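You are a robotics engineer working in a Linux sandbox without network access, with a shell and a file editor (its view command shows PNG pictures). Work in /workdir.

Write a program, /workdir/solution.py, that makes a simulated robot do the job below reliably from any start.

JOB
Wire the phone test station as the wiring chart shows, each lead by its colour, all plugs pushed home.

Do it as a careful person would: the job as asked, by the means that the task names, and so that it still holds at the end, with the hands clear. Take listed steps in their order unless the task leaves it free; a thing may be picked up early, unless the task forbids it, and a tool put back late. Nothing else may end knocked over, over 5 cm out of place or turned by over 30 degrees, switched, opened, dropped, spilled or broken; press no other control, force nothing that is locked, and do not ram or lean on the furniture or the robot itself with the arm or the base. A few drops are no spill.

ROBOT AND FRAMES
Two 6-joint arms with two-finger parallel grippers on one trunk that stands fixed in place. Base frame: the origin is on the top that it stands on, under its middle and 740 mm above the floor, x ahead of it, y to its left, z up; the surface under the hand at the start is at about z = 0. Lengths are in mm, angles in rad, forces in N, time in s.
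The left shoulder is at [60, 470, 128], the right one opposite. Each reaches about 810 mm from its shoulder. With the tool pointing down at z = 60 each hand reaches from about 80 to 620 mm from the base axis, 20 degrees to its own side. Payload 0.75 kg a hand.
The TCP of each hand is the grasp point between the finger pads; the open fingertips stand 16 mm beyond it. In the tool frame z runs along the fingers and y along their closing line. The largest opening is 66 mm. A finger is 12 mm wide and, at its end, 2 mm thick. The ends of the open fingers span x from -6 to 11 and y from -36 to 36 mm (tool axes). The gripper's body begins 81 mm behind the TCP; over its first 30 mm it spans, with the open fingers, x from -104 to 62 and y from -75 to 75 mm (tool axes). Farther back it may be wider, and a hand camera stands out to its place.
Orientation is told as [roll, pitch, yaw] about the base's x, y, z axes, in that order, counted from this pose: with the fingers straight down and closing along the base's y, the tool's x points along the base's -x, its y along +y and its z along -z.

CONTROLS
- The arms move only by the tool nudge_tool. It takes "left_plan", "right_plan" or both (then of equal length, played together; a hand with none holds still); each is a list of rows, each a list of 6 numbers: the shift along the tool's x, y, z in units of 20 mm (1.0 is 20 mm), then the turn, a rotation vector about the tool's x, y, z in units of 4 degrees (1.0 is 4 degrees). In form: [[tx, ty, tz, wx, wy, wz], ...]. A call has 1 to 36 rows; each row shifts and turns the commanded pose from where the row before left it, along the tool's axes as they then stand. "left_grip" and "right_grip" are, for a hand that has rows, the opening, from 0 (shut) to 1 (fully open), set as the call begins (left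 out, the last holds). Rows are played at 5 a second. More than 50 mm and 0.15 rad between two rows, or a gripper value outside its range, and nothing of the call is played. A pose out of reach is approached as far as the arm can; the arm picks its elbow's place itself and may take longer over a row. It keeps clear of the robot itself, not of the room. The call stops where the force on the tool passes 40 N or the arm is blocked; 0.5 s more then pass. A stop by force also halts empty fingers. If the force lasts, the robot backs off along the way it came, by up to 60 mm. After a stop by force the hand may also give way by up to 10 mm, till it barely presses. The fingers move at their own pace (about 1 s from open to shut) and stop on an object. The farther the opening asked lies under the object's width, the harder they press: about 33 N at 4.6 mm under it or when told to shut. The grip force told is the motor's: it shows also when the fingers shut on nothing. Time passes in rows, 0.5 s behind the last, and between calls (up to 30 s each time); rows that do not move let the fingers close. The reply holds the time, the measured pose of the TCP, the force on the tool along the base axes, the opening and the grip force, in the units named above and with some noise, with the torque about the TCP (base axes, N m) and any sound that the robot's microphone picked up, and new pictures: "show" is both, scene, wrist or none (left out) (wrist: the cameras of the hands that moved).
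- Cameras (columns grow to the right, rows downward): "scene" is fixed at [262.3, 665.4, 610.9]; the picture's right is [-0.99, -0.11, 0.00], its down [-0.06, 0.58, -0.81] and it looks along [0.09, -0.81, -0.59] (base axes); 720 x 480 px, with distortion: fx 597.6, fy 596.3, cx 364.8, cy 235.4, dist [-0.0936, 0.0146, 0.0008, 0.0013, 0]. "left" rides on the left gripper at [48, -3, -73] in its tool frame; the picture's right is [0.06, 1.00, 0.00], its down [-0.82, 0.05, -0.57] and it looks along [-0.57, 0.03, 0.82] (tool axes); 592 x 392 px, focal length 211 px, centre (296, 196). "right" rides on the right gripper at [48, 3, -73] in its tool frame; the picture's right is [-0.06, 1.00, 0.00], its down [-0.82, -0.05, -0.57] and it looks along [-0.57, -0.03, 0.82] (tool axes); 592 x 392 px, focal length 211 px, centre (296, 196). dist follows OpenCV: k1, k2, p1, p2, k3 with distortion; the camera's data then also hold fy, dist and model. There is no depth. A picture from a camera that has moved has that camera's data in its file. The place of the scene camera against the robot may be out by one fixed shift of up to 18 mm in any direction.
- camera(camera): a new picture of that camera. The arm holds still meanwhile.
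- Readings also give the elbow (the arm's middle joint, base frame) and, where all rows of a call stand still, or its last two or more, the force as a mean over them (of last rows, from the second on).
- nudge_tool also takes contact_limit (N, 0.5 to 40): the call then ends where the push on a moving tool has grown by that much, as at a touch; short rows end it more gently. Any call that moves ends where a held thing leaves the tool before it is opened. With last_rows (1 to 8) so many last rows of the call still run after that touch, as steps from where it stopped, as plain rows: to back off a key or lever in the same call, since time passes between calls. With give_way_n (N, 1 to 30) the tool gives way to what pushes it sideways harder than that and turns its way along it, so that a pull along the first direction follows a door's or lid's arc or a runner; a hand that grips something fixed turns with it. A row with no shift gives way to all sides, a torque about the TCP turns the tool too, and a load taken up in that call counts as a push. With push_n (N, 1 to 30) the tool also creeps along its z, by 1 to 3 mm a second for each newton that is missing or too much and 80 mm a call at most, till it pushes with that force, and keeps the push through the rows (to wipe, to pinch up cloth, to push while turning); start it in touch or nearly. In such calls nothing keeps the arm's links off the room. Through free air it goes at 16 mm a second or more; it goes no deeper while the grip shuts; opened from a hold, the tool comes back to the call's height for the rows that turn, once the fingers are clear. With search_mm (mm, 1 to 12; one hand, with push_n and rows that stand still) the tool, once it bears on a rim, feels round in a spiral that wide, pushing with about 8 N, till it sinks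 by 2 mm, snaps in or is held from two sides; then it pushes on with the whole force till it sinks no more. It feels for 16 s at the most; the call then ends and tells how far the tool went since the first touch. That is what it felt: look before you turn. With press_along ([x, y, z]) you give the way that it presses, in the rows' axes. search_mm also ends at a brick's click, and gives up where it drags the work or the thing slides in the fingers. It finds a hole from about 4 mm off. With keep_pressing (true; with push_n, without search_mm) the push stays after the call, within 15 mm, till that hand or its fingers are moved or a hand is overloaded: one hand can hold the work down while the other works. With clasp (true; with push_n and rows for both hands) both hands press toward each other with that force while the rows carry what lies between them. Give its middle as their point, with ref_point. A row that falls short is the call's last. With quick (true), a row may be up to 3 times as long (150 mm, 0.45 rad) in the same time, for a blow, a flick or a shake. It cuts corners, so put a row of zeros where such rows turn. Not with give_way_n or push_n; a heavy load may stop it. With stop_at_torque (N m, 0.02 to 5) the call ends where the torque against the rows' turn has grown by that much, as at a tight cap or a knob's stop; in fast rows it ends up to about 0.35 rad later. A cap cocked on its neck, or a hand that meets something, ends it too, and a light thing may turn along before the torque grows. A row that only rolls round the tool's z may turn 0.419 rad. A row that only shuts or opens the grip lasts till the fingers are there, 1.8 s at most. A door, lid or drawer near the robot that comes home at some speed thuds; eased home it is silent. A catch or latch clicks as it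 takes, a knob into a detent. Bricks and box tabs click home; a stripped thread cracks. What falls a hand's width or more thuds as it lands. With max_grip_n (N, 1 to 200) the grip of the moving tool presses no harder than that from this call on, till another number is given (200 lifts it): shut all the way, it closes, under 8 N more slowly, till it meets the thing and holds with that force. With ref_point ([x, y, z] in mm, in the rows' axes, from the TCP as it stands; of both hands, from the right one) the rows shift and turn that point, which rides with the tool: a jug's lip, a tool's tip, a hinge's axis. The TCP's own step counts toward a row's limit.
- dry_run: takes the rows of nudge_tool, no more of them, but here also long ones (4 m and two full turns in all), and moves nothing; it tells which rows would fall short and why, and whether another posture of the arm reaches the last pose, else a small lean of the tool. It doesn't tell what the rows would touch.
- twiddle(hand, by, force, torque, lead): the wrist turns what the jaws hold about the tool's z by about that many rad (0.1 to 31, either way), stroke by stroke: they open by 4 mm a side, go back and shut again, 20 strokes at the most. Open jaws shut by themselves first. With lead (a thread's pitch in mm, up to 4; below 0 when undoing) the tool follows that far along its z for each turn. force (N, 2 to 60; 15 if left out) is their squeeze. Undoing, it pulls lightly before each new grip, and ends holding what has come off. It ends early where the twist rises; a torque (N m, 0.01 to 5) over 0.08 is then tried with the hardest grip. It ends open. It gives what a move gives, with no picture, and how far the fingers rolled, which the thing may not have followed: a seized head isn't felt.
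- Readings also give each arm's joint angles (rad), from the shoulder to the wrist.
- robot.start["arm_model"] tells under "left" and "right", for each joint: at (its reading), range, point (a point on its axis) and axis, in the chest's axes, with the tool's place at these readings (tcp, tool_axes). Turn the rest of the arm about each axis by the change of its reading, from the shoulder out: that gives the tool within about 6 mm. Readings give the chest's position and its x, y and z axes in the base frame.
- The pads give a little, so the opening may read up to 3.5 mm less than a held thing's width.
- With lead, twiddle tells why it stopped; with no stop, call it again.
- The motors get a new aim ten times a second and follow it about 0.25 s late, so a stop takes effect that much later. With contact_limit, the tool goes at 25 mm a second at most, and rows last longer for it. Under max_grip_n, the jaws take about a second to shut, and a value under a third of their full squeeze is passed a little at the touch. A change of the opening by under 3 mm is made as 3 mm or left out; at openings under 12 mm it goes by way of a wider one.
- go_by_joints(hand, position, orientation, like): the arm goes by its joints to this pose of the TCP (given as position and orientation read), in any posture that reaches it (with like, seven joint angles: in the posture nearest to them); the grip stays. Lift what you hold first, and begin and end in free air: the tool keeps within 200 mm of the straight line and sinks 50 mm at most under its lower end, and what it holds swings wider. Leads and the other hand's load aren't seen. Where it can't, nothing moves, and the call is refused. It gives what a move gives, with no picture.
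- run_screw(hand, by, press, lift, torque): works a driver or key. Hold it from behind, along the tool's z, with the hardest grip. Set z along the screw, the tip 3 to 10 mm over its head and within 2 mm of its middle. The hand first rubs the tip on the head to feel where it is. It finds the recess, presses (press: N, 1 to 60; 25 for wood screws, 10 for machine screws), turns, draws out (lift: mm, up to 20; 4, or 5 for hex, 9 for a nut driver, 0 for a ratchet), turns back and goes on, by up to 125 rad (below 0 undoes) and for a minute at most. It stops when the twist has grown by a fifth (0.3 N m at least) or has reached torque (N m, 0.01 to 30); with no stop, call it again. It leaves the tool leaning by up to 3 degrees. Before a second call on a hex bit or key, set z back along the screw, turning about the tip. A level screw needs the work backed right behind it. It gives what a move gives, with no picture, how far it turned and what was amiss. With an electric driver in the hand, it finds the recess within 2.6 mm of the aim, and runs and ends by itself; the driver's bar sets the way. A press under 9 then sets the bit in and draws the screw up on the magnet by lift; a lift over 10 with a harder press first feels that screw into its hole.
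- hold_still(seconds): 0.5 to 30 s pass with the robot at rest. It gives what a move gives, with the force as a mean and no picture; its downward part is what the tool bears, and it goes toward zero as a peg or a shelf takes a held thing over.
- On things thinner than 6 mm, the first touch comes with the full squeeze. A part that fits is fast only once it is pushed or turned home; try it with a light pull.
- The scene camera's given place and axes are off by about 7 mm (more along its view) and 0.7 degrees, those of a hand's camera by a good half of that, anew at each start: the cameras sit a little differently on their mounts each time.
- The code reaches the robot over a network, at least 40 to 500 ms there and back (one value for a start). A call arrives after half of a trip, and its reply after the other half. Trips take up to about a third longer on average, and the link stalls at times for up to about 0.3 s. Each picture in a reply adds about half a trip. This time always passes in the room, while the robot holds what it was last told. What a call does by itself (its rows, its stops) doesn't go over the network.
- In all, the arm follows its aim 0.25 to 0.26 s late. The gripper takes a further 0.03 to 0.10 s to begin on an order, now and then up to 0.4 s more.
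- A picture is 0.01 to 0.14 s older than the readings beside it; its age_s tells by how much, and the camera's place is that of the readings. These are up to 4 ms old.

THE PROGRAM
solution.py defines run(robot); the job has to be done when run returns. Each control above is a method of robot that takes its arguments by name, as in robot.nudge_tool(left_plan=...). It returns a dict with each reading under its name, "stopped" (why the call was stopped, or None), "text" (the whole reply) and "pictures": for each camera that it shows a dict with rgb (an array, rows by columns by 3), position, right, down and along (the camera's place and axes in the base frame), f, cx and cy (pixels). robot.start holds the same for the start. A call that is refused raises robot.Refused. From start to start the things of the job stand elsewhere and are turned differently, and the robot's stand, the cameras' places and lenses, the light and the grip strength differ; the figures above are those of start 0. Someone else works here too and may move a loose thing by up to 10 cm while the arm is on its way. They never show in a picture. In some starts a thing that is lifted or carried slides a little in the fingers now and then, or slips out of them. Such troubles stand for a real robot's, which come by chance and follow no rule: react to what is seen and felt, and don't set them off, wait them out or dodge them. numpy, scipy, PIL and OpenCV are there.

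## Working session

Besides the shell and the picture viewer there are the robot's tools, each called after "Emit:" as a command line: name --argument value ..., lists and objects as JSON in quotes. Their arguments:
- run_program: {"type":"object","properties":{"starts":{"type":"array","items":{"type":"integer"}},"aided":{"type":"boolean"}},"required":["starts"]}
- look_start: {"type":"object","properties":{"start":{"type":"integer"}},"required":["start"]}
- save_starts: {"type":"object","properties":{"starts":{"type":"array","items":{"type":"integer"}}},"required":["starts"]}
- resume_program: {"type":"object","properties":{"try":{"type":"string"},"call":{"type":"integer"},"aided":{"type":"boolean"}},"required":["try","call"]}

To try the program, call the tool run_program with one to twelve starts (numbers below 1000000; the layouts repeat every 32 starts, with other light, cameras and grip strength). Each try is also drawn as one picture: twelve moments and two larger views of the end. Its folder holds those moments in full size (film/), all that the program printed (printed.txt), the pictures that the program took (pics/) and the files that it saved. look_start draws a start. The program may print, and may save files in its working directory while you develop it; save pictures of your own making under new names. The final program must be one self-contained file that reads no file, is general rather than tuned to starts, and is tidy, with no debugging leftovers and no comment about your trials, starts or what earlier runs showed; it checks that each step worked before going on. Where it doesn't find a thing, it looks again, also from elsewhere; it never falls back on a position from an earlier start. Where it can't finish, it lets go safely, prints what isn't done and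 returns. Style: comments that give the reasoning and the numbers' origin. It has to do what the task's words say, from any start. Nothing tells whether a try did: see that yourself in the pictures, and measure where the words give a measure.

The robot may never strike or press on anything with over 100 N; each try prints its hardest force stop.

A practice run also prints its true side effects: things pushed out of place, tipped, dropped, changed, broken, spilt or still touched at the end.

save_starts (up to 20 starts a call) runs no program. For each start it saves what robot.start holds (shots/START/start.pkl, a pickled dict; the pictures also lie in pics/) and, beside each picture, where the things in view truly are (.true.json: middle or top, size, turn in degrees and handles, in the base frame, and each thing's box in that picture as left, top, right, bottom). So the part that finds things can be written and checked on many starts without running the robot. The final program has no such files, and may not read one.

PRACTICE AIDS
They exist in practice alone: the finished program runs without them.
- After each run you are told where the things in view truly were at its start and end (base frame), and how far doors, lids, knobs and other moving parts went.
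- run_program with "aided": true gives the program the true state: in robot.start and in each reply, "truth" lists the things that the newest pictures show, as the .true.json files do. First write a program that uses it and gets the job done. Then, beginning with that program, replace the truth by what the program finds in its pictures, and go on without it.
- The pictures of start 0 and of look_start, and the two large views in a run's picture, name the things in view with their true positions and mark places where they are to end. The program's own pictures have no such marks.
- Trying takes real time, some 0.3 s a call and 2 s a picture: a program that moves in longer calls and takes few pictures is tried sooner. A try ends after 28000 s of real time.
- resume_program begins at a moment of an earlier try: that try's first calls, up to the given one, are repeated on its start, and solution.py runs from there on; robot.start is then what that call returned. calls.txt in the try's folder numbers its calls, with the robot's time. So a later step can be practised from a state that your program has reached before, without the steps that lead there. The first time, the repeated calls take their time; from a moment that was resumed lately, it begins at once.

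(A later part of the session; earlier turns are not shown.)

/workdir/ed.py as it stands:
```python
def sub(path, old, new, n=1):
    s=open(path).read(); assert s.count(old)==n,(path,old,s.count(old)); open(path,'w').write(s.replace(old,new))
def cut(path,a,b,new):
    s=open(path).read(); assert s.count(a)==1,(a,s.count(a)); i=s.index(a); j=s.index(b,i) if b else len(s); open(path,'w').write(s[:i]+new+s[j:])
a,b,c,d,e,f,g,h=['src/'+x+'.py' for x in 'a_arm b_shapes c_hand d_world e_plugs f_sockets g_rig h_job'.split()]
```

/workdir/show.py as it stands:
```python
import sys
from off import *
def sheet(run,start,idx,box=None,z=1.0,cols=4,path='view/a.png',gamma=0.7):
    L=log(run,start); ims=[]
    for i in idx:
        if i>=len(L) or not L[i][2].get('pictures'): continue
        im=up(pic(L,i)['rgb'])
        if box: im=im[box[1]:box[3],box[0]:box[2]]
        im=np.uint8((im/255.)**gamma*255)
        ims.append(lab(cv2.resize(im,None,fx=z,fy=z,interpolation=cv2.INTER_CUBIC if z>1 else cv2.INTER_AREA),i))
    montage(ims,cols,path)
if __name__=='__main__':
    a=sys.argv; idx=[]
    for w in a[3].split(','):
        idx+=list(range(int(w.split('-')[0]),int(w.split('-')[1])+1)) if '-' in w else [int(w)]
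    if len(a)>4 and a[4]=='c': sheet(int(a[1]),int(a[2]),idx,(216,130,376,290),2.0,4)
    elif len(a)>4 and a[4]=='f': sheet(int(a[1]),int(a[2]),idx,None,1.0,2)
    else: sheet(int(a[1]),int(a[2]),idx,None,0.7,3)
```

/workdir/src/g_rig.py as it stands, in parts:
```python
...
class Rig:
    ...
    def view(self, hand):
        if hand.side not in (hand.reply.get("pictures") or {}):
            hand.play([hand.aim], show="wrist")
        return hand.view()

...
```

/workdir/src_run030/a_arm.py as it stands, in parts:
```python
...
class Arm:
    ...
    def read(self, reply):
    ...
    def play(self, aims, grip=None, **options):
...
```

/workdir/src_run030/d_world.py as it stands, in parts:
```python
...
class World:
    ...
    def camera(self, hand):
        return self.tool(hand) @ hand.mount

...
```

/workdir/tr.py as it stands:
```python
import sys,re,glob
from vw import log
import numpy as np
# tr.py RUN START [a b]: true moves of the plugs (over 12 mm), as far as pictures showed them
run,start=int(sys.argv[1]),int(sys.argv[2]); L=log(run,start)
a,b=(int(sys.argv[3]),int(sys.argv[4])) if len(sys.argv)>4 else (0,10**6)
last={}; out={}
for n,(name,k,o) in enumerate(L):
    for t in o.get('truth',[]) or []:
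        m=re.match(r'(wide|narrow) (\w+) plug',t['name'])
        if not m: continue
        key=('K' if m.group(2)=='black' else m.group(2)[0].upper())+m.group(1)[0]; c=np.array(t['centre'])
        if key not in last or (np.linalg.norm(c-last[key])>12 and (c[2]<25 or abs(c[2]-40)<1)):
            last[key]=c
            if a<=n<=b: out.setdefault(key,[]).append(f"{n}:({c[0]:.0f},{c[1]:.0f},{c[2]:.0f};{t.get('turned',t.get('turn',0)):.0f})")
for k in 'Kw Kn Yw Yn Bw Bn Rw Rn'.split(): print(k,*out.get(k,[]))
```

Emit:
run_program --starts '[41,45,46,48,50,51,52,86,36,42,47,53]' --aided true

```text
start 41: the program ran to its end; ended at 780 s after 333 calls; force stops 0; side effects: none; picture: runs/030_start41/film.png
truly, at the start (base frame, mm): yellow test lead middle [127.0, 196.0, 2.0]; wide yellow plug middle [247.0, 178.0, 5.0], turned -115.0 degrees; narrow yellow plug middle [216.0, 116.0, 4.0], turned -115.0 degrees; black test lead middle [144.0, 282.0, 2.0]; wide black plug middle [263.0, 306.0, 5.0], turned -95.0 degrees; narrow black plug middle [255.0, 237.0, 4.0], turned -95.0 degrees; red test lead middle [182.0, -106.0, 2.0]; wide red plug middle [299.0, -75.0, 5.0], turned -92.0 degrees; narrow red plug middle [296.0, -144.0, 4.0], turned -92.0 degrees; blue test lead middle [182.0, 72.0, 2.0]; wide blue plug middle [303.0, 98.0, 5.0], turned -97.0 degrees; narrow blue plug middle [293.0, 29.0, 4.0], turned -97.0 degrees; wiring chart middle [550.0, 128.0, 162.0], turned -88.0 degrees; yellow cloth middle [282.0, 673.0, 25.0], its own corners [[323.0, 561.0, 3.0], [307.0, 669.0, 11.0], [169.0, 748.0, 3.0], [367.0, 737.0, 3.0]], 27% lying open
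truly, at the end (base frame, mm): yellow test lead middle [226.0, 291.0, 22.0]; wide yellow plug middle [330.0, 248.0, 40.0], turned -90.0 degrees; narrow yellow plug middle [329.0, 335.0, 40.0], turned -90.0 degrees; black test lead middle [224.0, 95.0, 20.0]; wide black plug middle [330.0, 192.0, 40.0], turned -90.0 degrees; narrow black plug middle [329.0, 0.0, 40.0], turned -90.0 degrees; red test lead middle [244.0, 3.0, 26.0]; wide red plug middle [330.0, -91.0, 40.0], turned -90.0 degrees; narrow red plug middle [329.0, 100.0, 40.0], turned -90.0 degrees; blue test lead middle [225.0, -181.0, 21.0]; wide blue plug middle [330.0, -215.0, 40.0], turned -90.0 degrees; narrow blue plug middle [329.0, -139.0, 40.0], turned -90.0 degrees; yellow cloth middle [282.0, 673.0, 25.0], its own corners [[323.0, 561.0, 3.0], [307.0, 669.0, 11.0], [169.0, 748.0, 3.0], [367.0, 737.0, 3.0]], 27% lying open; wiring chart middle [550.0, 128.0, 162.0], turned -88.0 degrees
home 8 calls 333

start 45: the program ran to its end; ended at 771 s after 340 calls; force stops 0; side effects: none; picture: runs/030_start45/film.png
truly, at the start (base frame, mm): yellow test lead middle [147.0, 3.0, 2.0]; wide yellow plug middle [236.0, 86.0, 5.0], turned -64.0 degrees; narrow yellow plug middle [266.0, 23.0, 4.0], turned -64.0 degrees; black test lead middle [143.0, 205.0, 2.0]; wide black plug middle [245.0, 271.0, 5.0], turned -74.0 degrees; narrow black plug middle [263.0, 203.0, 4.0], turned -74.0 degrees; red test lead middle [183.0, -148.0, 3.0]; wide red plug middle [301.0, -187.0, 5.0], turned -121.0 degrees; narrow red plug middle [256.0, -238.0, 4.0], turned -125.0 degrees; blue test lead middle [185.0, -85.0, 3.0]; wide blue plug middle [308.0, -65.0, 5.0], turned -97.0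 degrees; narrow blue plug middle [293.0, -128.0, 4.0], turned -95.0 degrees; wiring chart middle [550.0, 73.0, 162.0], turned -92.0 degrees; yellow cloth middle [282.0, 623.0, 25.0], its own corners [[323.0, 511.0, 3.0], [307.0, 619.0, 11.0], [169.0, 698.0, 3.0], [367.0, 687.0, 3.0]], 27% lying open
truly, at the end (base frame, mm): yellow test lead middle [226.0, 235.0, 21.0]; wide yellow plug middle [330.0, 198.0, 39.0], turned -90.0 degrees; narrow yellow plug middle [329.0, 285.0, 40.0], turned -90.0 degrees; black test lead middle [224.0, 46.0, 21.0]; wide black plug middle [330.0, 142.0, 41.0], turned -90.0 degrees; narrow black plug middle [329.0, -50.0, 40.0], turned -90.0 degrees; red test lead middle [244.0, -46.0, 24.0]; wide red plug middle [330.0, -141.0, 40.0], turned -91.0 degrees; narrow red plug middle [329.0, 49.0, 40.0], turned -88.0 degrees; blue test lead middle [225.0, -225.0, 21.0]; wide blue plug middle [330.0, -265.0, 40.0], turned -90.0 degrees; narrow blue plug middle [329.0, -189.0, 40.0], turned -90.0 degrees; yellow cloth middle [282.0, 623.0, 25.0], its own corners [[323.0, 511.0, 3.0], [307.0, 619.0, 11.0], [169.0, 698.0, 3.0], [367.0, 687.0, 3.0]], 27% lying open
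home 8 calls 340

start 46: the program ran to its end; ended at 542 s after 271 calls; force stops 0; side effects: none; picture: runs/030_start46/film.png
truly, at the start (base frame, mm): yellow test lead middle [129.0, 165.0, 2.0]; wide yellow plug middle [250.0, 145.0, 5.0], turned -110.0 degrees; narrow yellow plug middle [218.0, 85.0, 4.0], turned -117.0 degrees; black test lead middle [103.0, 294.0, 2.0]; wide black plug middle [239.0, 284.0, 5.0], turned -101.0 degrees; narrow black plug middle [183.0, 231.0, 4.0], turned -101.0 degrees; red test lead middle [108.0, -196.0, 2.0]; wide red plug middle [208.0, -126.0, 5.0], turned -72.0 degrees; narrow red plug middle [228.0, -193.0, 4.0], turned -72.0 degrees; blue test lead middle [196.0, 1.0, 2.0]; wide blue plug middle [315.0, -27.0, 5.0], turned -120.0 degrees; narrow blue plug middle [278.0, -87.0, 4.0], turned -120.0 degrees; wiring chart middle [575.0, 6.0, 162.0], turned -89.0 degrees
truly, at the end (base frame, mm): yellow test lead middle [226.0, 247.0, 22.0]; wide yellow plug middle [330.0, 198.0, 40.0], turned -90.0 degrees; narrow yellow plug middle [329.0, 285.0, 40.0], turned -90.0 degrees; black test lead middle [224.0, 46.0, 21.0]; wide black plug middle [330.0, 142.0, 41.0], turned -90.0 degrees; narrow black plug middle [329.0, -50.0, 40.0], turned -90.0 degrees; red test lead middle [242.0, -47.0, 30.0]; wide red plug middle [330.0, -141.0, 40.0], turned -91.0 degrees; narrow red plug middle [329.0, 50.0, 41.0], turned -89.0 degrees; blue test lead middle [225.0, -223.0, 21.0]; wide blue plug middle [330.0, -265.0, 40.0], turned -91.0 degrees; narrow blue plug middle [329.0, -189.0, 40.0], turned -90.0 degrees; yellow cloth middle [281.0, 623.0, 25.0], its own corners [[323.0, 511.0, 3.0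], [307.0, 619.0, 11.0], [169.0, 698.0, 3.0], [367.0, 687.0, 3.0]], 27% lying open
home 8 calls 271

start 48: the program crashed; ended at 1184 s after 557 calls; force stops 0; side effects: st red lead narrow is still touched; picture: runs/030_start48/film.png
truly, at the start (base frame, mm): yellow test lead middle [130.0, 68.0, 2.0]; wide yellow plug middle [241.0, 117.0, 5.0], turned -83.0 degrees; narrow yellow plug middle [249.0, 48.0, 4.0], turned -83.0 degrees; black test lead middle [117.0, 224.0, 2.0]; wide black plug middle [234.0, 255.0, 5.0], turned -92.0 degrees; narrow black plug middle [230.0, 185.0, 4.0], turned -92.0 degrees; red test lead middle [169.0, -247.0, 2.0]; wide red plug middle [269.0, -178.0, 5.0], turned -72.0 degrees; narrow red plug middle [290.0, -245.0, 4.0], turned -72.0 degrees; blue test lead middle [126.0, -98.0, 2.0]; wide blue plug middle [205.0, -6.0, 5.0], turned -58.0 degrees; narrow blue plug middle [241.0, -66.0, 4.0], turned -58.0 degrees; wiring chart middle [572.0, 30.0, 162.0], turned -92.0 degrees
truly, at the end (base frame, mm): yellow test lead middle [226.0, 242.0, 22.0]; wide yellow plug middle [330.0, 198.0, 40.0], turned -91.0 degrees; narrow yellow plug middle [329.0, 285.0, 40.0], turned -90.0 degrees; black test lead middle [224.0, 46.0, 18.0]; wide black plug middle [330.0, 142.0, 40.0], turned -90.0 degrees; narrow black plug middle [329.0, -49.0, 40.0], turned -91.0 degrees; red test lead middle [218.0, -30.0, 25.0]; wide red plug middle [330.0, -142.0, 40.0], turned -88.0 degrees; narrow red plug middle [246.0, 85.0, 30.0], turned -101.0 degrees; blue test lead middle [233.0, -196.0, 16.0]; wide blue plug middle [330.0, -265.0, 40.0], turned -92.0 degrees; wiring chart middle [572.0, 30.0, 162.0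], turned -92.0 degrees
Traceback (most recent call last):
  File "solution.py", line 1998, in run
    try: _run(_Rec(robot))
         ~~~~^^^^^^^^^^^^^
  File "solution.py", line 1973, in run
    Job(robot).run()
    ~~~~~~~~~~~~~~^^
  File "solution.py", line 1960, in run
    self.attempt(self.connect, colour, socket)
    ~~~~~~~~~~~~^^^^^^^^^^^^^^^^^^^^^^^^^^^^^^
  File "solution.py", line 1947, in attempt
    return step(*arguments)
  File "solution.py", line 1786, in connect
    self.lay_down(grip, spot)
    ~~~~~~~~~~~~~^^^^^^^^^^^^
  File "solution.py", line 1610, in lay_down
    for roll in self.rolls_to_flat(grip) for lean in (grip.lean, min(grip.lean, 0))]
                ~~~~~~~~~~~~~~~~~~^^^^^^
  File "solution.py", line 1597, in rolls_to_flat
    sight = Sight(self.view(hand), self.world.camera(hand), {})
                  ~~~~~~~~~^^^^^^
  File "solution.py", line 1176, in view
    hand.read(self.robot.camera(camera=hand.side))
    ~~~~~~~~~^^^^^^^^^^^^^^^^^^^^^^^^^^^^^^^^^^^^^
  File "solution.py", line 99, in read
    axes = Rotation.from_euler("xyz", reply[self.side + "_orientation"]).as_matrix()
                                      ~~~~~^^^^^^^^^^^^^^^^^^^^^^^^^^^^
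KeyError: 'left_orientation'

start 50: the program ran to its end; ended at 790 s after 324 calls; force stops 0; side effects: none; picture: runs/030_start50/film.png
truly, at the start (base frame, mm): yellow test lead middle [295.0, 113.0, 2.0]; wide yellow plug middle [415.0, 92.0, 5.0], turned -117.0 degrees; narrow yellow plug middle [382.0, 30.0, 4.0], turned -116.0 degrees; black test lead middle [251.0, 235.0, 2.0]; wide black plug middle [373.0, 237.0, 5.0], turned -106.0 degrees; narrow black plug middle [353.0, 170.0, 4.0], turned -106.0 degrees; red test lead middle [205.0, -159.0, 2.0]; wide red plug middle [322.0, -127.0, 5.0], turned -91.0 degrees; narrow red plug middle [319.0, -197.0, 4.0], turned -91.0 degrees; blue test lead middle [164.0, 53.0, 3.0]; wide blue plug middle [277.0, 101.0, 5.0], turned -84.0 degrees; narrow blue plug middle [282.0, 28.0, 4.0], turned -85.0 degrees; wiring chart middle [666.0, -16.0, 162.0], turned -92.0 degrees
truly, at the end (base frame, mm): yellow test lead middle [326.0, 240.0, 23.0]; wide yellow plug middle [430.0, 198.0, 40.0], turned -90.0 degrees; narrow yellow plug middle [429.0, 285.0, 41.0], turned -89.0 degrees; black test lead middle [324.0, 47.0, 19.0]; wide black plug middle [430.0, 142.0, 40.0], turned -90.0 degrees; narrow black plug middle [429.0, -50.0, 40.0], turned -90.0 degrees; red test lead middle [351.0, -41.0, 25.0]; wide red plug middle [430.0, -141.0, 40.0], turned -91.0 degrees; narrow red plug middle [429.0, 50.0, 40.0], turned -90.0 degrees; blue test lead middle [325.0, -221.0, 21.0]; wide blue plug middle [430.0, -265.0, 40.0], turned -91.0 degrees; narrow blue plug middle [429.0, -189.0, 40.0], turned -90.0 degrees
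home 8 calls 324

start 51: the program ran to its end; ended at 676 s after 330 calls; force stops 0; side effects: none; picture: runs/030_start51/film.png
truly, at the start (base frame, mm): yellow test lead middle [180.0, 145.0, 2.0]; wide yellow plug middle [299.0, 121.0, 5.0], turned -118.0 degrees; narrow yellow plug middle [265.0, 60.0, 4.0], turned -118.0 degrees; black test lead middle [190.0, 298.0, 2.0]; wide black plug middle [311.0, 304.0, 5.0], turned -104.0 degrees; narrow black plug middle [293.0, 236.0, 4.0], turned -104.0 degrees; red test lead middle [125.0, -124.0, 2.0]; wide red plug middle [246.0, -115.0, 5.0], turned -102.0 degrees; narrow red plug middle [230.0, -183.0, 4.0], turned -102.0 degrees; blue test lead middle [135.0, 27.0, 2.0]; wide blue plug middle [256.0, 14.0, 5.0], turned -113.0 degrees; narrow blue plug middle [227.0, -50.0, 4.0], turned -113.0 degrees; wiring chart middle [594.0, 91.0, 162.0], turned -95.0 degrees
truly, at the end (base frame, mm): yellow test lead middle [276.0, 243.0, 22.0]; wide yellow plug middle [380.0, 198.0, 40.0], turned -90.0 degrees; narrow yellow plug middle [379.0, 285.0, 40.0], turned -90.0 degrees; black test lead middle [274.0, 45.0, 19.0]; wide black plug middle [380.0, 142.0, 40.0], turned -90.0 degrees; narrow black plug middle [379.0, -50.0, 40.0], turned -90.0 degrees; red test lead middle [290.0, -47.0, 32.0]; wide red plug middle [380.0, -141.0, 40.0], turned -90.0 degrees; narrow red plug middle [379.0, 50.0, 41.0], turned -90.0 degrees; blue test lead middle [276.0, -215.0, 20.0]; wide blue plug middle [380.0, -265.0, 40.0], turned -90.0 degrees; narrow blue plug middle [379.0, -189.0, 40.0], turned -90.0 degrees
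home 8 calls 330

start 52: the program ran to its end; ended at 617 s after 310 calls; force stops 0; side effects: none; picture: runs/030_start52/film.png
truly, at the start (base frame, mm): yellow test lead middle [206.0, 92.0, 3.0]; wide yellow plug middle [343.0, 103.0, 5.0], turned -99.0 degrees; narrow yellow plug middle [292.0, 29.0, 4.0], turned -95.0 degrees; black test lead middle [227.0, 288.0, 2.0]; wide black plug middle [342.0, 248.0, 5.0], turned -126.0 degrees; narrow black plug middle [299.0, 192.0, 4.0], turned -126.0 degrees; red test lead middle [193.0, -129.0, 2.0]; wide red plug middle [313.0, -108.0, 5.0], turned -97.0 degrees; narrow red plug middle [303.0, -177.0, 4.0], turned -97.0 degrees; blue test lead middle [155.0, 26.0, 2.0]; wide blue plug middle [268.0, 72.0, 5.0], turned -88.0 degrees; narrow blue plug middle [273.0, 1.0, 4.0], turned -85.0 degrees; wiring chart middle [662.0, 83.0, 162.0], turned -88.0 degrees
truly, at the end (base frame, mm): yellow test lead middle [327.0, 232.0, 21.0]; wide yellow plug middle [430.0, 198.0, 39.0], turned -90.0 degrees; narrow yellow plug middle [429.0, 285.0, 40.0], turned -89.0 degrees; black test lead middle [324.0, 45.0, 21.0]; wide black plug middle [430.0, 142.0, 40.0], turned -90.0 degrees; narrow black plug middle [429.0, -50.0, 40.0], turned -90.0 degrees; red test lead middle [345.0, -48.0, 23.0]; wide red plug middle [430.0, -141.0, 40.0], turned -90.0 degrees; narrow red plug middle [429.0, 50.0, 40.0], turned -88.0 degrees; blue test lead middle [327.0, -238.0, 22.0]; wide blue plug middle [430.0, -265.0, 40.0], turned -91.0 degrees; narrow blue plug middle [429.0, -189.0, 41.0], turned -90.0 degrees; yellow cloth middle [381.0, 623.0, 25.0], its own corners [[423.0, 511.0, 3.0], [407.0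, 619.0, 11.0], [269.0, 698.0, 3.0], [467.0, 687.0, 3.0]], 27% lying open
home 8 calls 310

start 86: the program ran to its end; ended at 1306 s after 621 calls; force stops 0; side effects: st black lead wide is still touched; picture: runs/030_start86/film.png
truly, at the start (base frame, mm): yellow test lead middle [141.0, 118.0, 4.0]; wide yellow plug middle [243.0, 178.0, 5.0], turned -74.0 degrees; narrow yellow plug middle [261.0, 111.0, 4.0], turned -74.0 degrees; black test lead middle [111.0, 235.0, 2.0]; wide black plug middle [189.0, 328.0, 5.0], turned -56.0 degrees; narrow black plug middle [226.0, 269.0, 4.0], turned -56.0 degrees; red test lead middle [75.0, -163.0, 2.0]; wide red plug middle [193.0, -132.0, 5.0], turned -92.0 degrees; narrow red plug middle [189.0, -202.0, 4.0], turned -92.0 degrees; blue test lead middle [-13.0, 131.0, 2.0]; wide blue plug middle [108.0, 129.0, 5.0], turned -108.0 degrees; narrow blue plug middle [86.0, 62.0, 4.0], turned -108.0 degrees; wiring chart middle [527.0, 144.0, 162.0], turned -92.0 degrees; yellow cloth middle [232.0, 673.0, 25.0], its own corners [[273.0, 561.0, 3.0], [257.0, 669.0, 11.0], [119.0, 748.0, 3.0], [317.0, 737.0, 3.0]], 27% lying open; power bank shell middle [215.0, -825.0, 17.0], turned 0.0 degrees
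truly, at the end (base frame, mm): yellow test lead middle [144.0, 292.0, 12.0]; wide yellow plug middle [280.0, 248.0, 40.0], turned -91.0 degrees; narrow yellow plug middle [162.0, 191.0, 4.0], turned -137.0 degrees; black test lead middle [174.0, 99.0, 20.0]; wide black plug middle [280.0, 192.0, 40.0], turned -90.0 degrees; narrow black plug middle [279.0, 1.0, 40.0], turned -93.0 degrees; red test lead middle [200.0, 8.0, 23.0]; wide red plug middle [280.0, -91.0, 40.0], turned -91.0 degrees; narrow red plug middle [279.0, 100.0, 40.0], turned -89.0 degrees; blue test lead middle [175.0, -171.0, 21.0]; wide blue plug middle [280.0, -215.0, 39.0], turned -90.0 degrees; narrow blue plug middle [279.0, -139.0, 40.0], turned -90.0 degrees; wiring chart middle [527.0, 144.0, 162.0], turned -92.0 degrees
cut short

start 36: the program ran to its end; ended at 638 s after 306 calls; force stops 0; side effects: none; picture: runs/030_start36/film.png
truly, at the start (base frame, mm): yellow test lead middle [147.0, 99.0, 2.0]; wide yellow plug middle [266.0, 124.0, 5.0], turned -95.0 degrees; narrow yellow plug middle [258.0, 55.0, 4.0], turned -95.0 degrees; black test lead middle [173.0, 273.0, 2.0]; wide black plug middle [287.0, 316.0, 5.0], turned -86.0 degrees; narrow black plug middle [290.0, 246.0, 4.0], turned -86.0 degrees; red test lead middle [168.0, -203.0, 2.0]; wide red plug middle [285.0, -171.0, 5.0], turned -92.0 degrees; narrow red plug middle [282.0, -241.0, 4.0], turned -92.0 degrees; blue test lead middle [78.0, 83.0, 3.0]; wide blue plug middle [199.0, 82.0, 5.0], turned -108.0 degrees; narrow blue plug middle [177.0, 14.0, 4.0], turned -105.0 degrees; wiring chart middle [575.0, 80.0, 162.0], turned -92.0 degrees; yellow cloth middle [282.0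, 623.0, 25.0], its own corners [[323.0, 511.0, 3.0], [307.0, 619.0, 11.0], [169.0, 698.0, 3.0], [367.0, 687.0, 3.0]], 27% lying open
truly, at the end (base frame, mm): yellow test lead middle [227.0, 232.0, 23.0]; wide yellow plug middle [330.0, 198.0, 40.0], turned -90.0 degrees; narrow yellow plug middle [329.0, 285.0, 41.0], turned -90.0 degrees; black test lead middle [224.0, 46.0, 20.0]; wide black plug middle [330.0, 142.0, 40.0], turned -90.0 degrees; narrow black plug middle [329.0, -50.0, 40.0], turned -90.0 degrees; red test lead middle [244.0, -49.0, 24.0]; wide red plug middle [330.0, -141.0, 40.0], turned -91.0 degrees; narrow red plug middle [329.0, 50.0, 39.0], turned -90.0 degrees; blue test lead middle [226.0, -222.0, 20.0]; wide blue plug middle [330.0, -265.0, 40.0], turned -90.0 degrees; narrow blue plug middle [329.0, -189.0, 40.0], turned -90.0 degrees
home 8 calls 306

start 42: the program ran to its end; ended at 677 s after 344 calls; force stops 0; side effects: none; picture: runs/030_start42/film.png
truly, at the start (base frame, mm): yellow test lead middle [197.0, -11.0, 3.0]; wide yellow plug middle [309.0, 38.0, 5.0], turned -84.0 degrees; narrow yellow plug middle [316.0, -32.0, 4.0], turned -84.0 degrees; black test lead middle [209.0, 206.0, 2.0]; wide black plug middle [327.0, 179.0, 5.0], turned -120.0 degrees; narrow black plug middle [292.0, 119.0, 4.0], turned -120.0 degrees; red test lead middle [186.0, -163.0, 2.0]; wide red plug middle [304.0, -193.0, 5.0], turned -121.0 degrees; narrow red plug middle [266.0, -253.0, 4.0], turned -121.0 degrees; blue test lead middle [137.0, -39.0, 2.0]; wide blue plug middle [257.0, -19.0, 5.0], turned -98.0 degrees; narrow blue plug middle [246.0, -89.0, 4.0], turned -98.0 degrees; wiring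 chart middle [625.0, 16.0, 162.0], turned -93.0 degrees
truly, at the end (base frame, mm): yellow test lead middle [267.0, 195.0, 21.0]; wide yellow plug middle [380.0, 148.0, 40.0], turned 90.0 degrees; narrow yellow plug middle [379.0, 235.0, 40.0], turned 90.0 degrees; black test lead middle [274.0, -5.0, 22.0]; wide black plug middle [380.0, 92.0, 41.0], turned -89.0 degrees; narrow black plug middle [379.0, -100.0, 40.0], turned -90.0 degrees; red test lead middle [296.0, -98.0, 23.0]; wide red plug middle [380.0, -191.0, 40.0], turned -91.0 degrees; narrow red plug middle [379.0, 0.0, 40.0], turned -89.0 degrees; blue test lead middle [275.0, -269.0, 21.0]; wide blue plug middle [380.0, -315.0, 40.0], turned -90.0 degrees; narrow blue plug middle [379.0, -239.0, 40.0], turned -90.0 degrees; yellow cloth middle [331.0, 573.0, 25.0], its own corners [[373.0, 461.0, 3.0], [357.0, 569.0, 11.0], [219.0, 648.0, 3.0], [417.0, 637.0, 3.0]], 27% lying open
home 8 calls 344

start 47: the program crashed; ended at 649 s after 263 calls; force stops 1, the hardest at 49 N; side effects: st yellow lead narrow is still touched; picture: runs/030_start47/film.png
truly, at the start (base frame, mm): yellow test lead middle [70.0, 112.0, 2.0]; wide yellow plug middle [192.0, 107.0, 5.0], turned -109.0 degrees; narrow yellow plug middle [168.0, 41.0, 4.0], turned -109.0 degrees; black test lead middle [136.0, 254.0, 2.0]; wide black plug middle [235.0, 325.0, 5.0], turned -71.0 degrees; narrow black plug middle [256.0, 259.0, 4.0], turned -71.0 degrees; red test lead middle [11.0, -122.0, 3.0]; wide red plug middle [131.0, -118.0, 5.0], turned -106.0 degrees; narrow red plug middle [114.0, -190.0, 4.0], turned -106.0 degrees; blue test lead middle [111.0, -113.0, 2.0]; wide blue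 plug middle [203.0, -35.0, 5.0], turned -71.0 degrees; narrow blue plug middle [232.0, -100.0, 4.0], turned -67.0 degrees; wiring chart middle [516.0, -37.0, 162.0], turned -92.0 degrees
truly, at the end (base frame, mm): yellow test lead middle [88.0, 240.0, 9.0]; wide yellow plug middle [196.0, 329.0, 5.0], turned -61.0 degrees; narrow yellow plug middle [200.0, 194.0, 30.0], turned -90.0 degrees; black test lead middle [174.0, 47.0, 21.0]; wide black plug middle [280.0, 142.0, 40.0], turned -90.0 degrees; narrow black plug middle [279.0, -50.0, 40.0], turned -90.0 degrees; red test lead middle [195.0, -47.0, 24.0]; wide red plug middle [280.0, -141.0, 40.0], turned -90.0 degrees; narrow red plug middle [279.0, 50.0, 40.0], turned -90.0 degrees; blue test lead middle [175.0, -231.0, 22.0]; wide blue plug middle [280.0, -265.0, 40.0], turned -90.0 degrees; narrow blue plug middle [279.0, -189.0, 40.0], turned -90.0 degrees; wiring chart middle [516.0, -37.0, 162.0], turned -92.0 degrees; yellow cloth middle [232.0, 623.0, 25.0], its own corners [[273.0, 511.0, 3.0], [257.0, 619.0, 11.0], [119.0, 698.0, 3.0], [317.0, 687.0, 3.0]], 27% lying open
Traceback (most recent call last):
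  File "solution.py", line 1998, in run
    try: _run(_Rec(robot))
         ~~~~^^^^^^^^^^^^^
  File "solution.py", line 1973, in run
    Job(robot).run()
    ~~~~~~~~~~~~~~^^
  File "solution.py", line 1960, in run
    self.attempt(self.connect, colour, socket)
    ~~~~~~~~~~~~^^^^^^^^^^^^^^^^^^^^^^^^^^^^^^
  File "solution.py", line 1947, in attempt
    return step(*arguments)
  File "solution.py", line 1786, in connect
    self.lay_down(grip, spot)
    ~~~~~~~~~~~~~^^^^^^^^^^^^
  File "solution.py", line 1610, in lay_down
    for roll in self.rolls_to_flat(grip) for lean in (grip.lean, min(grip.lean, 0))]
                ~~~~~~~~~~~~~~~~~~^^^^^^
  File "solution.py", line 1597, in rolls_to_flat
    sight = Sight(self.view(hand), self.world.camera(hand), {})
                  ~~~~~~~~~^^^^^^
  File "solution.py", line 1176, in view
    hand.read(self.robot.camera(camera=hand.side))
    ~~~~~~~~~^^^^^^^^^^^^^^^^^^^^^^^^^^^^^^^^^^^^^
  File "solution.py", line 99, in read
    axes = Rotation.from_euler("xyz", reply[self.side + "_orientation"]).as_matrix()
                                      ~~~~~^^^^^^^^^^^^^^^^^^^^^^^^^^^^
KeyError: 'left_orientation'

start 53: the program ran to its end; ended at 697 s after 298 calls; force stops 0; side effects: none; picture: runs/030_start53/film.png
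truly, at the start (base frame, mm): yellow test lead middle [276.0, 127.0, 3.0]; wide yellow plug middle [397.0, 130.0, 5.0], turned -106.0 degrees; narrow yellow plug middle [375.0, 63.0, 4.0], turned -106.0 degrees; black test lead middle [259.0, 276.0, 2.0]; wide black plug middle [374.0, 237.0, 5.0], turned -125.0 degrees; narrow black plug middle [333.0, 181.0, 4.0], turned -125.0 degrees; red test lead middle [192.0, -132.0, 2.0]; wide red plug middle [281.0, -50.0, 5.0], turned -64.0 degrees; narrow red plug middle [311.0, -114.0, 4.0], turned -64.0 degrees; blue test lead middle [176.0, 64.0, 2.0]; wide blue plug middle [295.0, 90.0, 5.0], turned -94.0 degrees; narrow blue plug middle [288.0, 20.0, 4.0], turned -94.0 degrees; wiring chart middle [646.0, -22.0, 162.0], turned -95.0 degrees
truly, at the end (base frame, mm): yellow test lead middle [331.0, 230.0, 22.0]; wide yellow plug middle [430.0, 198.0, 40.0], turned -90.0 degrees; narrow yellow plug middle [429.0, 285.0, 40.0], turned -90.0 degrees; black test lead middle [324.0, 46.0, 21.0]; wide black plug middle [430.0, 142.0, 41.0], turned -90.0 degrees; narrow black plug middle [429.0, -50.0, 40.0], turned -90.0 degrees; red test lead middle [346.0, -48.0, 23.0]; wide red plug middle [430.0, -141.0, 40.0], turned -90.0 degrees; narrow red plug middle [429.0, 50.0, 41.0], turned -89.0 degrees; blue test lead middle [325.0, -228.0, 20.0]; wide blue plug middle [430.0, -265.0, 40.0], turned -90.0 degrees; narrow blue plug middle [429.0, -189.0, 40.0], turned -90.0 degrees
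home 8 calls 298
```

```bash
cd /workdir && cat > e2.py <<'E'
from ed import *
sub(g,'''            hand.read(self.robot.camera(camera=hand.side))
''','''            hand.play([hand.aim], show="wrist")
''')
E
python3 e2.py; python3 sm.py 030 | fold -w 230
```

```text
== 36 | S blue/yellow yellow/black| PASS blue red -275| 22 B>IN c0 P shift| 44 B>POWER c0 +| 71 R>OUT c0 +| PASS yellow black 346| 98 Y>READER c0 P shift| 116 Y>battery c0 P shift| 136 K>pink c0 +| 164 K>PHONE c0 +| 189 Y>READER c
148 +| 215 Y>battery c0 +| 242 R>green c0 +| 270 B>IN c0 +| I 298 PHONE 0.51 0.3 1| I 299 PHONE 0.54 0.1 1| I 300 green 0.98 1.5 0
== 41 | S | PASS blue red -178| 22 B>IN c0 P shift| 40 B>POWER c41 - +| 80 R>OUT c0 +| PASS black yellow 80| 111 K>pink c4 +| 137 K>PHONE c7 P shift| 157 Y>READER c0 +| 184 Y>battery c0 +| 209 K>PHONE c3 +| 239 R>green c0 shift| 2
56 R>green c0 - +| 300 B>IN c0 +
== 42 | S yellow/blue| PASS yellow black 218| 21 Y>READER c0 P shift| 38 Y>battery c0 w6.8| 55 Y>battery c4 +| PASS blue red -285| 84 B>IN c0 P shift| 104 B>POWER c0 +| 132 R>OUT c0 +| 156 R>green c12 +| 183 B>IN c0 +| 210 K>pink 
c0 shift| 225 K>pink c0 +| 250 K>PHONE c0 - - +| 306 Y>READER c72 +| I 336 PHONE 0.5 0.4 2| I 337 PHONE 0.57 0.6 2
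== 45 | S red/blue blue/red| 20 B>IN c0 UNLINK| S red/blue| PASS yellow black 306| 49 Y>READER c0 P shift| 66 Y>battery c0 P shift| PASS red blue -30| 87 R>OUT c0 P shift| 103 R>green c3 +| 143 B>IN c0 +| 167 B>POWER c0 +| 194 R>O
UT c1 shift-CABLE w2.7| 207 R>OUT c0 +| 235 K>pink c0 +| 258 K>PHONE c0 +| 283 Y>battery c28 +| 307 Y>READER c182 +
== 46 | S | PASS blue red -229| 20 B>IN c0 P shift| 37 B>POWER c0 +| 63 R>OUT c0 +| PASS black yellow 48| 91 K>pink c0 +| 117 K>PHONE c0 P shift| 136 Y>READER c0 +| 159 Y>battery c0 +| 185 K>PHONE c0 +| 210 R>green c0 +| 234 B>IN 
c0 +
== 47 | S red/blue| PASS yellow black 344| 22 Y>READER c0 P shift| 39 Y>battery c0 P shift !51 stopped in row 4 (left hand): the| PASS red blue -1| 75 R>OUT c10 P shift| 90 R>green c0 +| 118 B>IN c0 +| 141 B>POWER c0 +| 170 R>OUT 
c0 +| 198 K>pink c0 +| 225 K>PHONE c0 +| 251 Y>READER c115
== 48 | S | PASS blue red -278| 23 B>IN c0 P shift| 41 B>POWER c0 !50 stopped in row 4 (right hand): the| 53 B>POWER c0 +| 79 R>OUT c0 +| PASS black yellow 14| 106 K>pink c0 - +| 146 K>PHONE c0 P shift| 166 Y>READER c0 !176 stoppe
d in row 6 (left hand): the| 179 Y>READER c0 +| 203 Y>battery c0 +| 228 K>PHONE c0 +| 256 R>green c3 shift-CABLE w2.5| 271 R>green c144 w2.2 !280 the fingers are 2.2 mm apart on| 283 R>green c130 shift-CABLE w3.2| 298 R>green c0 w
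13.5 !306 the fingers are 13.5 mm apart on| 309 R>green c0 shift w13.5 !319 the fingers are 13.5 mm apart on| 322 R>green c0 shift-CABLE w1.8| 339 R>green c0 w7.0| 352 R>green c0 w7.0| 372 B>IN c0 shift-CABLE w2.5| 389 B>IN c0 w7.
0| 402 B>IN c62 w7.0| 416 B>IN c4 w7.0| 430 B>IN c0 w7.0| 445 B>IN c79 w7.0| 458 B>IN c19 w7.0| 473 B>IN c8 w7.0| I 490 PHONE 0.51 0.3 1| I 491 PHONE 0.58 0.2 1| I 493 pink 0.84 1.5 -1| 498 R>green c12 w7.0| 515 R>green c1 w7.0| 5
29 R>green c10 w7.0| 545 R>green c0 w13.2
== 50 | S blue/yellow| PASS blue red -230| 20 B>IN c0 P shift| 37 B>POWER c24 +| 62 R>OUT c0 +| PASS black yellow -4| 90 K>pink c0 +| 116 K>PHONE c0 P shift| 134 Y>READER c0 +| 161 Y>battery c0 +| 185 K>PHONE c0 +| 214 R>green c0 
shift| 230 R>green c0 shift| 245 R>green c0 shift| 260 R>green c0 +| 286 B>IN c0 +| I 314 PHONE 0.5 0.4 0| I 315 PHONE 0.57 0.3 1| I 318 pink 0.39 -1.8 0| I 319 pink 0.27 -2.4 0| I 320 pink 0.44 -1.5 1
== 51 | S | PASS blue red -220| 20 B>IN c0 P shift| 38 B>POWER c0 +| 62 R>OUT c0 +| PASS black yellow 24| 91 K>pink c0 +| 117 K>PHONE c0 P shift| 136 Y>READER c0 +| 160 Y>battery c0 +| 184 K>PHONE c0 !193 stopped in row 8 (left ha
nd): the| 196 K>PHONE c0 +| 251 B>IN c0 +| 293 R>green c26 +
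== 52 | S yellow/black yellow/blue| PASS yellow black 283| 21 Y>READER c0 P shift| 38 Y>battery c0 +| PASS blue red -212| 68 B>IN c0 P shift| 88 B>POWER c0 +| 115 R>OUT c0 +| 141 R>green c0 +| 167 B>IN c0 shift| 182 B>IN c0 +| 210
 K>pink c0 shift| 227 K>pink c0 +| 251 K>PHONE c0 +| 276 Y>READER c138 +
== 53 | S yellow/blue| PASS yellow black 274| 21 Y>READER c0 P shift| 39 Y>battery c0 +| PASS blue red -146| 73 B>IN c0 +| 102 B>POWER c0 +| 126 R>OUT c0 +| 150 R>green c0 shift| 165 R>green c0 shift| 178 R>green c0 +| 207 K>pink 
c0 +| 240 K>PHONE c0 +| 263 Y>READER c132 +| I 292 pink 0.39 -1.5 0| I 293 pink 0.24 -2.0 -1| I 294 pink 0.45 -1.3 0
== 86 | S yellow/blue| PASS yellow black 368| 21 Y>READER c0 P shift| 38 Y>battery c0 P shift| 52 Y>battery c0 P shift| PASS blue red -233| 59 B>IN c0 P shift| 81 B>POWER c0 P shift| 98 R>OUT c0 +| 120 R>green c0 shift| 137 R>gree
n c0 +| 164 B>POWER c0 +| 189 B>IN c0 +| 214 K>pink c0 +| 238 K>PHONE c0 +| 266 Y>READER c0 +| 288 Y>battery c0 !296 the arm can't get there| 300 Y>battery c0 !309 the arm can't get there| 313 Y>battery c0 !321 the arm can't get t
here| 325 Y>battery c0 !334 the arm can't get there| 338 Y>battery c0 !347 the arm can't get there| 351 Y>battery c0 !359 the arm can't get there| 363 Y>battery c0 !372 the arm can't get there| 376 Y>battery c0 !385 the arm can't 
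get there| 399 Y>battery c0 !408 the arm can't get there| 412 Y>battery c0 !420 the arm can't get there| 424 Y>battery c0 !432 the arm can't get there| 436 Y>battery c0 !444 the arm can't get there| 448 Y>battery c0 !457 the arm c
an't get there| 461 Y>battery c0 !469 the arm can't get there| 473 Y>battery c4 !483 the arm can't get there| 487 Y>battery c39 !495 the arm can't get there| 509 Y>battery c67 !517 the arm can't get there| 521 Y>battery c73 !529 t
he arm can't get there| 533 Y>battery c69 !542 another cable lies on the plug| 546 Y>battery c71 !554 the arm can't get there| 558 Y>battery c31 !567 the arm can't get there| 571 Y>battery c0 !579 the arm can't get there| 583 Y>ba
ttery c0 !592 the arm can't get there| 596 Y>battery c0 !605 the arm can't get there| I 610 PHONE 0.78 1.8 4
```

```bash
cd /workdir && awk '/^256 red/,/^416 blue/' runs/030_start48/notes.txt | cut -c1-190 | grep -v "saw\|down\|look"; python3 tr.py 030 48 | cut -c1-900
```

```text
256 red green phone [ 307. -246.] 10 merit 0.91 crossed 3 None 
   shift grip right 0.05 [-95.   4.] 119.5 23
   spot [265. -93.] 0
   pull 108
   cable 258 [0. 0. 0. 0. 0. 0.]
   shut 264 2.5 [-0.3 -0.  -0.8] [-0.3 -1.6  8.2]
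271 red green phone [ 265. -120.] 8 merit 0.81 crossed 144 ('right', 0.5) 
   pull 23
   hover 273 0.82 [-0.6  0.7  0.   1.4  0.5 -0. ] (145, 183)
   hover 276 0.73 [-1.2 -8.2  0.5 -1.9 -0.1 -0.9] (28, 36)
   shut 280 2.2 [1.1 4.4 8.5] [0.6 0.  2.6]
SETBACK 280 the fingers are 2.2 mm apart on a thing 12 mm wide
283 red green phone [ 263. -132.] 11 merit 0.78 crossed 130 ('right', 0.5) 
   shift grip right 0.05 [-39.   0.] 113.9 20
   spot [220.  42.] 0
   pull 52
   cable 285 [0. 0. 0. 0. 0. 0.]
   shut 291 3.2 [ 0.2 -0.7 -0.5] [ 0.2 -1.6  8.8]
298 red green phone [204.  31.] 66 merit 0.79 crossed 0 ('left', 0.5) 
   pull 6
   hover 299 0.77 [1.3 2.4 0.2 2.1 7.6 0.1] (75, 93)
   hover 302 0.79 [-0.  -0.7  1.   0.5  5.3 -0.9] (25, 32)
   shut 306 13.5 [ 0.7  0.4 -0.9] [0.  1.2 3.3]
SETBACK 306 the fingers are 13.5 mm apart on a thing 12 mm wide
309 red green phone [205.  31.] 66 merit 0.83 crossed 0 ('left', 0.5) 
   shift grip left 0.3 [-10.   0.] 81.0 41
   spot [250.  57.] 0
   pull 6
   hover 310 0.83 [ 1.   0.9  0.1  2.2  7.4 -0.1] (94, 121)
   hover 313 0.88 [-0.9 -0.6  1.3  0.9  6.4 -0.2] (25, 34)
   shut 319 13.5 [-1.  -0.6 -1.6] [-0.7 -0.1  8.2]
SETBACK 319 the fingers are 13.5 mm apart on a thing 12 mm wide
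322 red green phone [204.  31.] 67 merit 0.82 crossed 0 ('left', 0.5) 
   shift grip left 0.05 [-91.  -3.] 119.1 41
   spot [265.  42.] 0
   pull 104
   cable 323 [-0.4  0.2  0.   0.   0.  -5.7]
   shut 331 1.8 [-0.1 -0.9 -1. ] [-1.2  4.   3.9]
339 red green phone [250.  -7.] 63 merit 0.78 crossed 0 ('left', 0.38) 
   pull 6
   hover 340 0.97 [ -0.5  -2.4   2.5  10.9  54.9 -10. ] (169, 194)
   hover 343 0.99 [-0.5  0.4 -0.   0.7 -0.5 -0.2] (39, 50)
   shut 346 7.0 [-0.7  1.4 -3.3] [-0.1 -0.1  5.4]
   free 347 85 0.0
   tip 6
352 red green phone [229.  17.] 49 merit 0.76 crossed 0 ('left', 0.5) 
   pull 6
   hover 353 0.99 [-0.1  0.1  2.4 34.5 48.4 -5.6] (135, 156)
   hover 356 1.0 [-0.1  0.2 -0.2 -0.7 -0.2 -0.2] (29, 31)
   shut 361 7.0 [-2.7 -0.1 -0.5] [-0.9  1.3  3.9]
   free 362 92 0.0
   tip 3
372 blue meter IN [113.  32.] 139 merit 0.81 crossed 0 None 
   shift grip right 0.05 [-119.   -7.] 121.9 41
   spot [ 206. -153.] 0
   pull 66
   cable 375 [0. 0. 0. 0. 0. 0.]
   shut 382 2.5 [-0.2  0.3 -0.9] [ 0.4 -0.7  3.7]
389 blue meter IN [180. -92.] 73 merit 0.88 crossed 0 ('right', 0.38) 
   pull 6
   hover 390 0.98 [  0.6  -1.    2.4 -21.5 -67.2   1.2] (106, 132)
   hover 393 0.96 [-0.3 -0.5 -0.1  0.3  0.2  0.1] (37, 44)
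   shut 396 7.0 [ 3.3 -1.8 -0.8] [ 1.  -2.   5.9]
   free 397 101 0.0
   tip 3
402 blue meter IN [ 177. -125.] 10 merit 0.71 crossed 62 ('right', 0.5) 
   pull 23
   hover 403 0.84 [ 0.5  0.1  0.1 -9.1 -1.2 -1.3] (168, 223)
   hover 406 0.87 [ 0.7 -0.3  0.3 -2.3 -0.3  0.3] (40, 42)
   shut 410 7.0 [1.1 0.4 0.3] [-0.8 -2.4  7.2]
   free 411 97 0.0
   tip 4
416 blue meter IN [ 219. -170.] -26 merit 0.7 crossed 4 ('right', 0.5) 
Kw 0:(234,255,5;0) 117:(228,233,10;0) 118:(223,199,9;0) 129:(229,187,5;0) 159:(251,-7,20;0) 160:(246,-7,7;0) 162:(264,10,5;0) 242:(302,142,40;0) 243:(318,142,40;0)
Kn 0:(230,185,4;0) 134:(319,-50,40;0)
Yw 0:(241,117,5;0) 190:(280,197,40;0) 212:(330,198,40;0)
Yn 0:(249,48,4;0) 214:(304,284,40;0) 215:(319,287,40;0)
Bw 0:(205,-6,5;0) 34:(195,-29,10;0) 35:(200,-68,10;0) 50:(203,-88,5;0) 67:(317,-265,40;0) 74:(330,-265,40;0)
Bn 0:(241,-66,4;0) 35:(230,-318,19;0) 36:(232,-319,4;0) 66:(241,-329,4;0) 67:(251,-339,4;0) 77:(258,-349,4;0) 266:(120,-239,5;0) 269:(113,-224,6;0) 275:(106,-234,4;0) 280:(97,-246,4;0) 292:(80,-263,7;0) 293:(113,40,5;0) 332:(105,28,4;0) 383:(174,-16,12;0) 384:(195,-140,8;0) 387:(179,-131,9;0) 388:(176,-95,7;0) 399:(121,-125,18;0) 401:(171,-127,7;0) 412:(227,-184,22;0) 414:(215,-188,11;0) 415:(213,-172,7;0) 425:(228,-213,24;0) 427:(216,-214,15;0) 428:(209,-151,7;0) 439:(231,-188,22;0) 441:(222,-199,14;0) 442:(210,-157,7;0) 455:(149,-130,17;0) 456:(161,-136,7;0) 469:(230,-184,22;0) 470:(221,-191,17;0) 471:(212,-190,7;0) 472:(212,-176,7;0) 482:(231,-218,24;0) 484:(224,-226,14;0) 485:(202,-187,12;0)
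Rw 0:(269,-178,5;0) 89:(284,-141,40;0) 97:(330,-141,40;0)
Rn 0:(290,-245,4;0) 265:(183,-263,16;0) 266:(260,-111,8;0) 276:(259,-129,4;0) 293:(217,43,23;0) 294:(216,42,7;0) 296:(201,27,8;0) 333:(255,17,11;0) 336:(243,19,18;0) 337:(303,-11,12;0) 338:(245,-11,11;0) 349:(218,37,23;0) 350:(224,15,10;0) 364:(211,50,20;0) 365:(216,33,9;0) 383:(220,13,14;0) 384:(202,-3,9;0) 512:(263,29,20;0) 513:(255,33,10;0) 514:(248,10,10;0) 525:(224,60,18;0) 526:(202,16,10;0) 542:(261,43,20;0) 543:(252,45,10;0)
```

```bash
cd /workdir && awk '/^288 yellow/,/^313 yellow/' runs/030_start86/notes.txt | cut -c1-190 | grep -v "saw\|look"; awk '/^39 yellow/,/^pass red/' runs/030_start47/notes.txt | cut -c1-250 | grep -v "saw\|look"
```

```text
288 yellow battery reader LINK [225. 169.] -1 merit 0.82 crossed 0 ('left', 0.5) 
   pull 6
   hover 289 0.94 [ 0.6 -0.4 -0.1  0.6  0.3  0.2] (125, 160)
   hover 292 0.98 [-0.5  0.3 -0.1 -0.4 -0.1 -0.1] (20, 32)
   down [0.7 0.5 0.5] [-2.5  0.3  5.3]
   shut 295 11.4 [ 0.7 -0.   0.4] [-1.  -0.7  3.9]
   free 296 163 0.0
SETBACK 296 the arm can't get there
300 yellow battery reader LINK [223. 169.] -6 merit 0.84 crossed 0 ('left', 0.5) 
   pull 6
   hover 301 0.95 [ 0.   0.2 -0.1  0.6  0.3  0. ] (139, 179)
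   hover 304 0.98 [-0.2  0.  -0.3 -0.3  0.4 -0.2] (31, 53)
   down [0.8 0.4 0.8] [ 0.  -0.1  2.1]
   down [0.8 0.4 0.3] [-0.2  0.5  4.3]
   shut 308 11.4 [-0.4 -1.   0.1] [-0.3 -0.5  5. ]
   free 309 165 0.0
SETBACK 309 the arm can't get there
313 yellow battery reader LINK [223. 166.] -12 merit 0.82 crossed 0 ('left', 0.5) 
39 yellow battery reader LINK [165.  93.] -58 merit 0.82 crossed 0 None PARK [344.  inf]
   shift grip left 0.3 [-10.   0.] 1.0 41
   spot [214. 346.] 46
   pull 6
   hover 41 0.9 [-0.9  1.2  0.1 -0.6  1.  -0.4] (211, 243)
   hover 44 0.98 [-0.7  1.1  0.7 -0.1 -0.1  0.1] (102, 116)
   down [-0.3  0.5  0.2] [-1.   2.4  7.4]
   shut 47 11.2 [-2.7 -0.3  0.1] [-1.4 -0.4  4.5]
   free 48 169 0.0
   swing [159.  99. 240.] [181. 198. 240.] [203. 297. 240.]
SETBACK 51 stopped in row 4 (left hand): the force on the tool passed its limit at 49 N (the readings are from after the stop); the commanded pose is now the measured one
pass red blue -1
```

```bash
cd /workdir && python3 show.py 030 48 255,270,282,297,299,302,338,340,343,347,351,353,356,362,371,388,390,393,397,401,403,406,411,415
```

```text
(no output)
```

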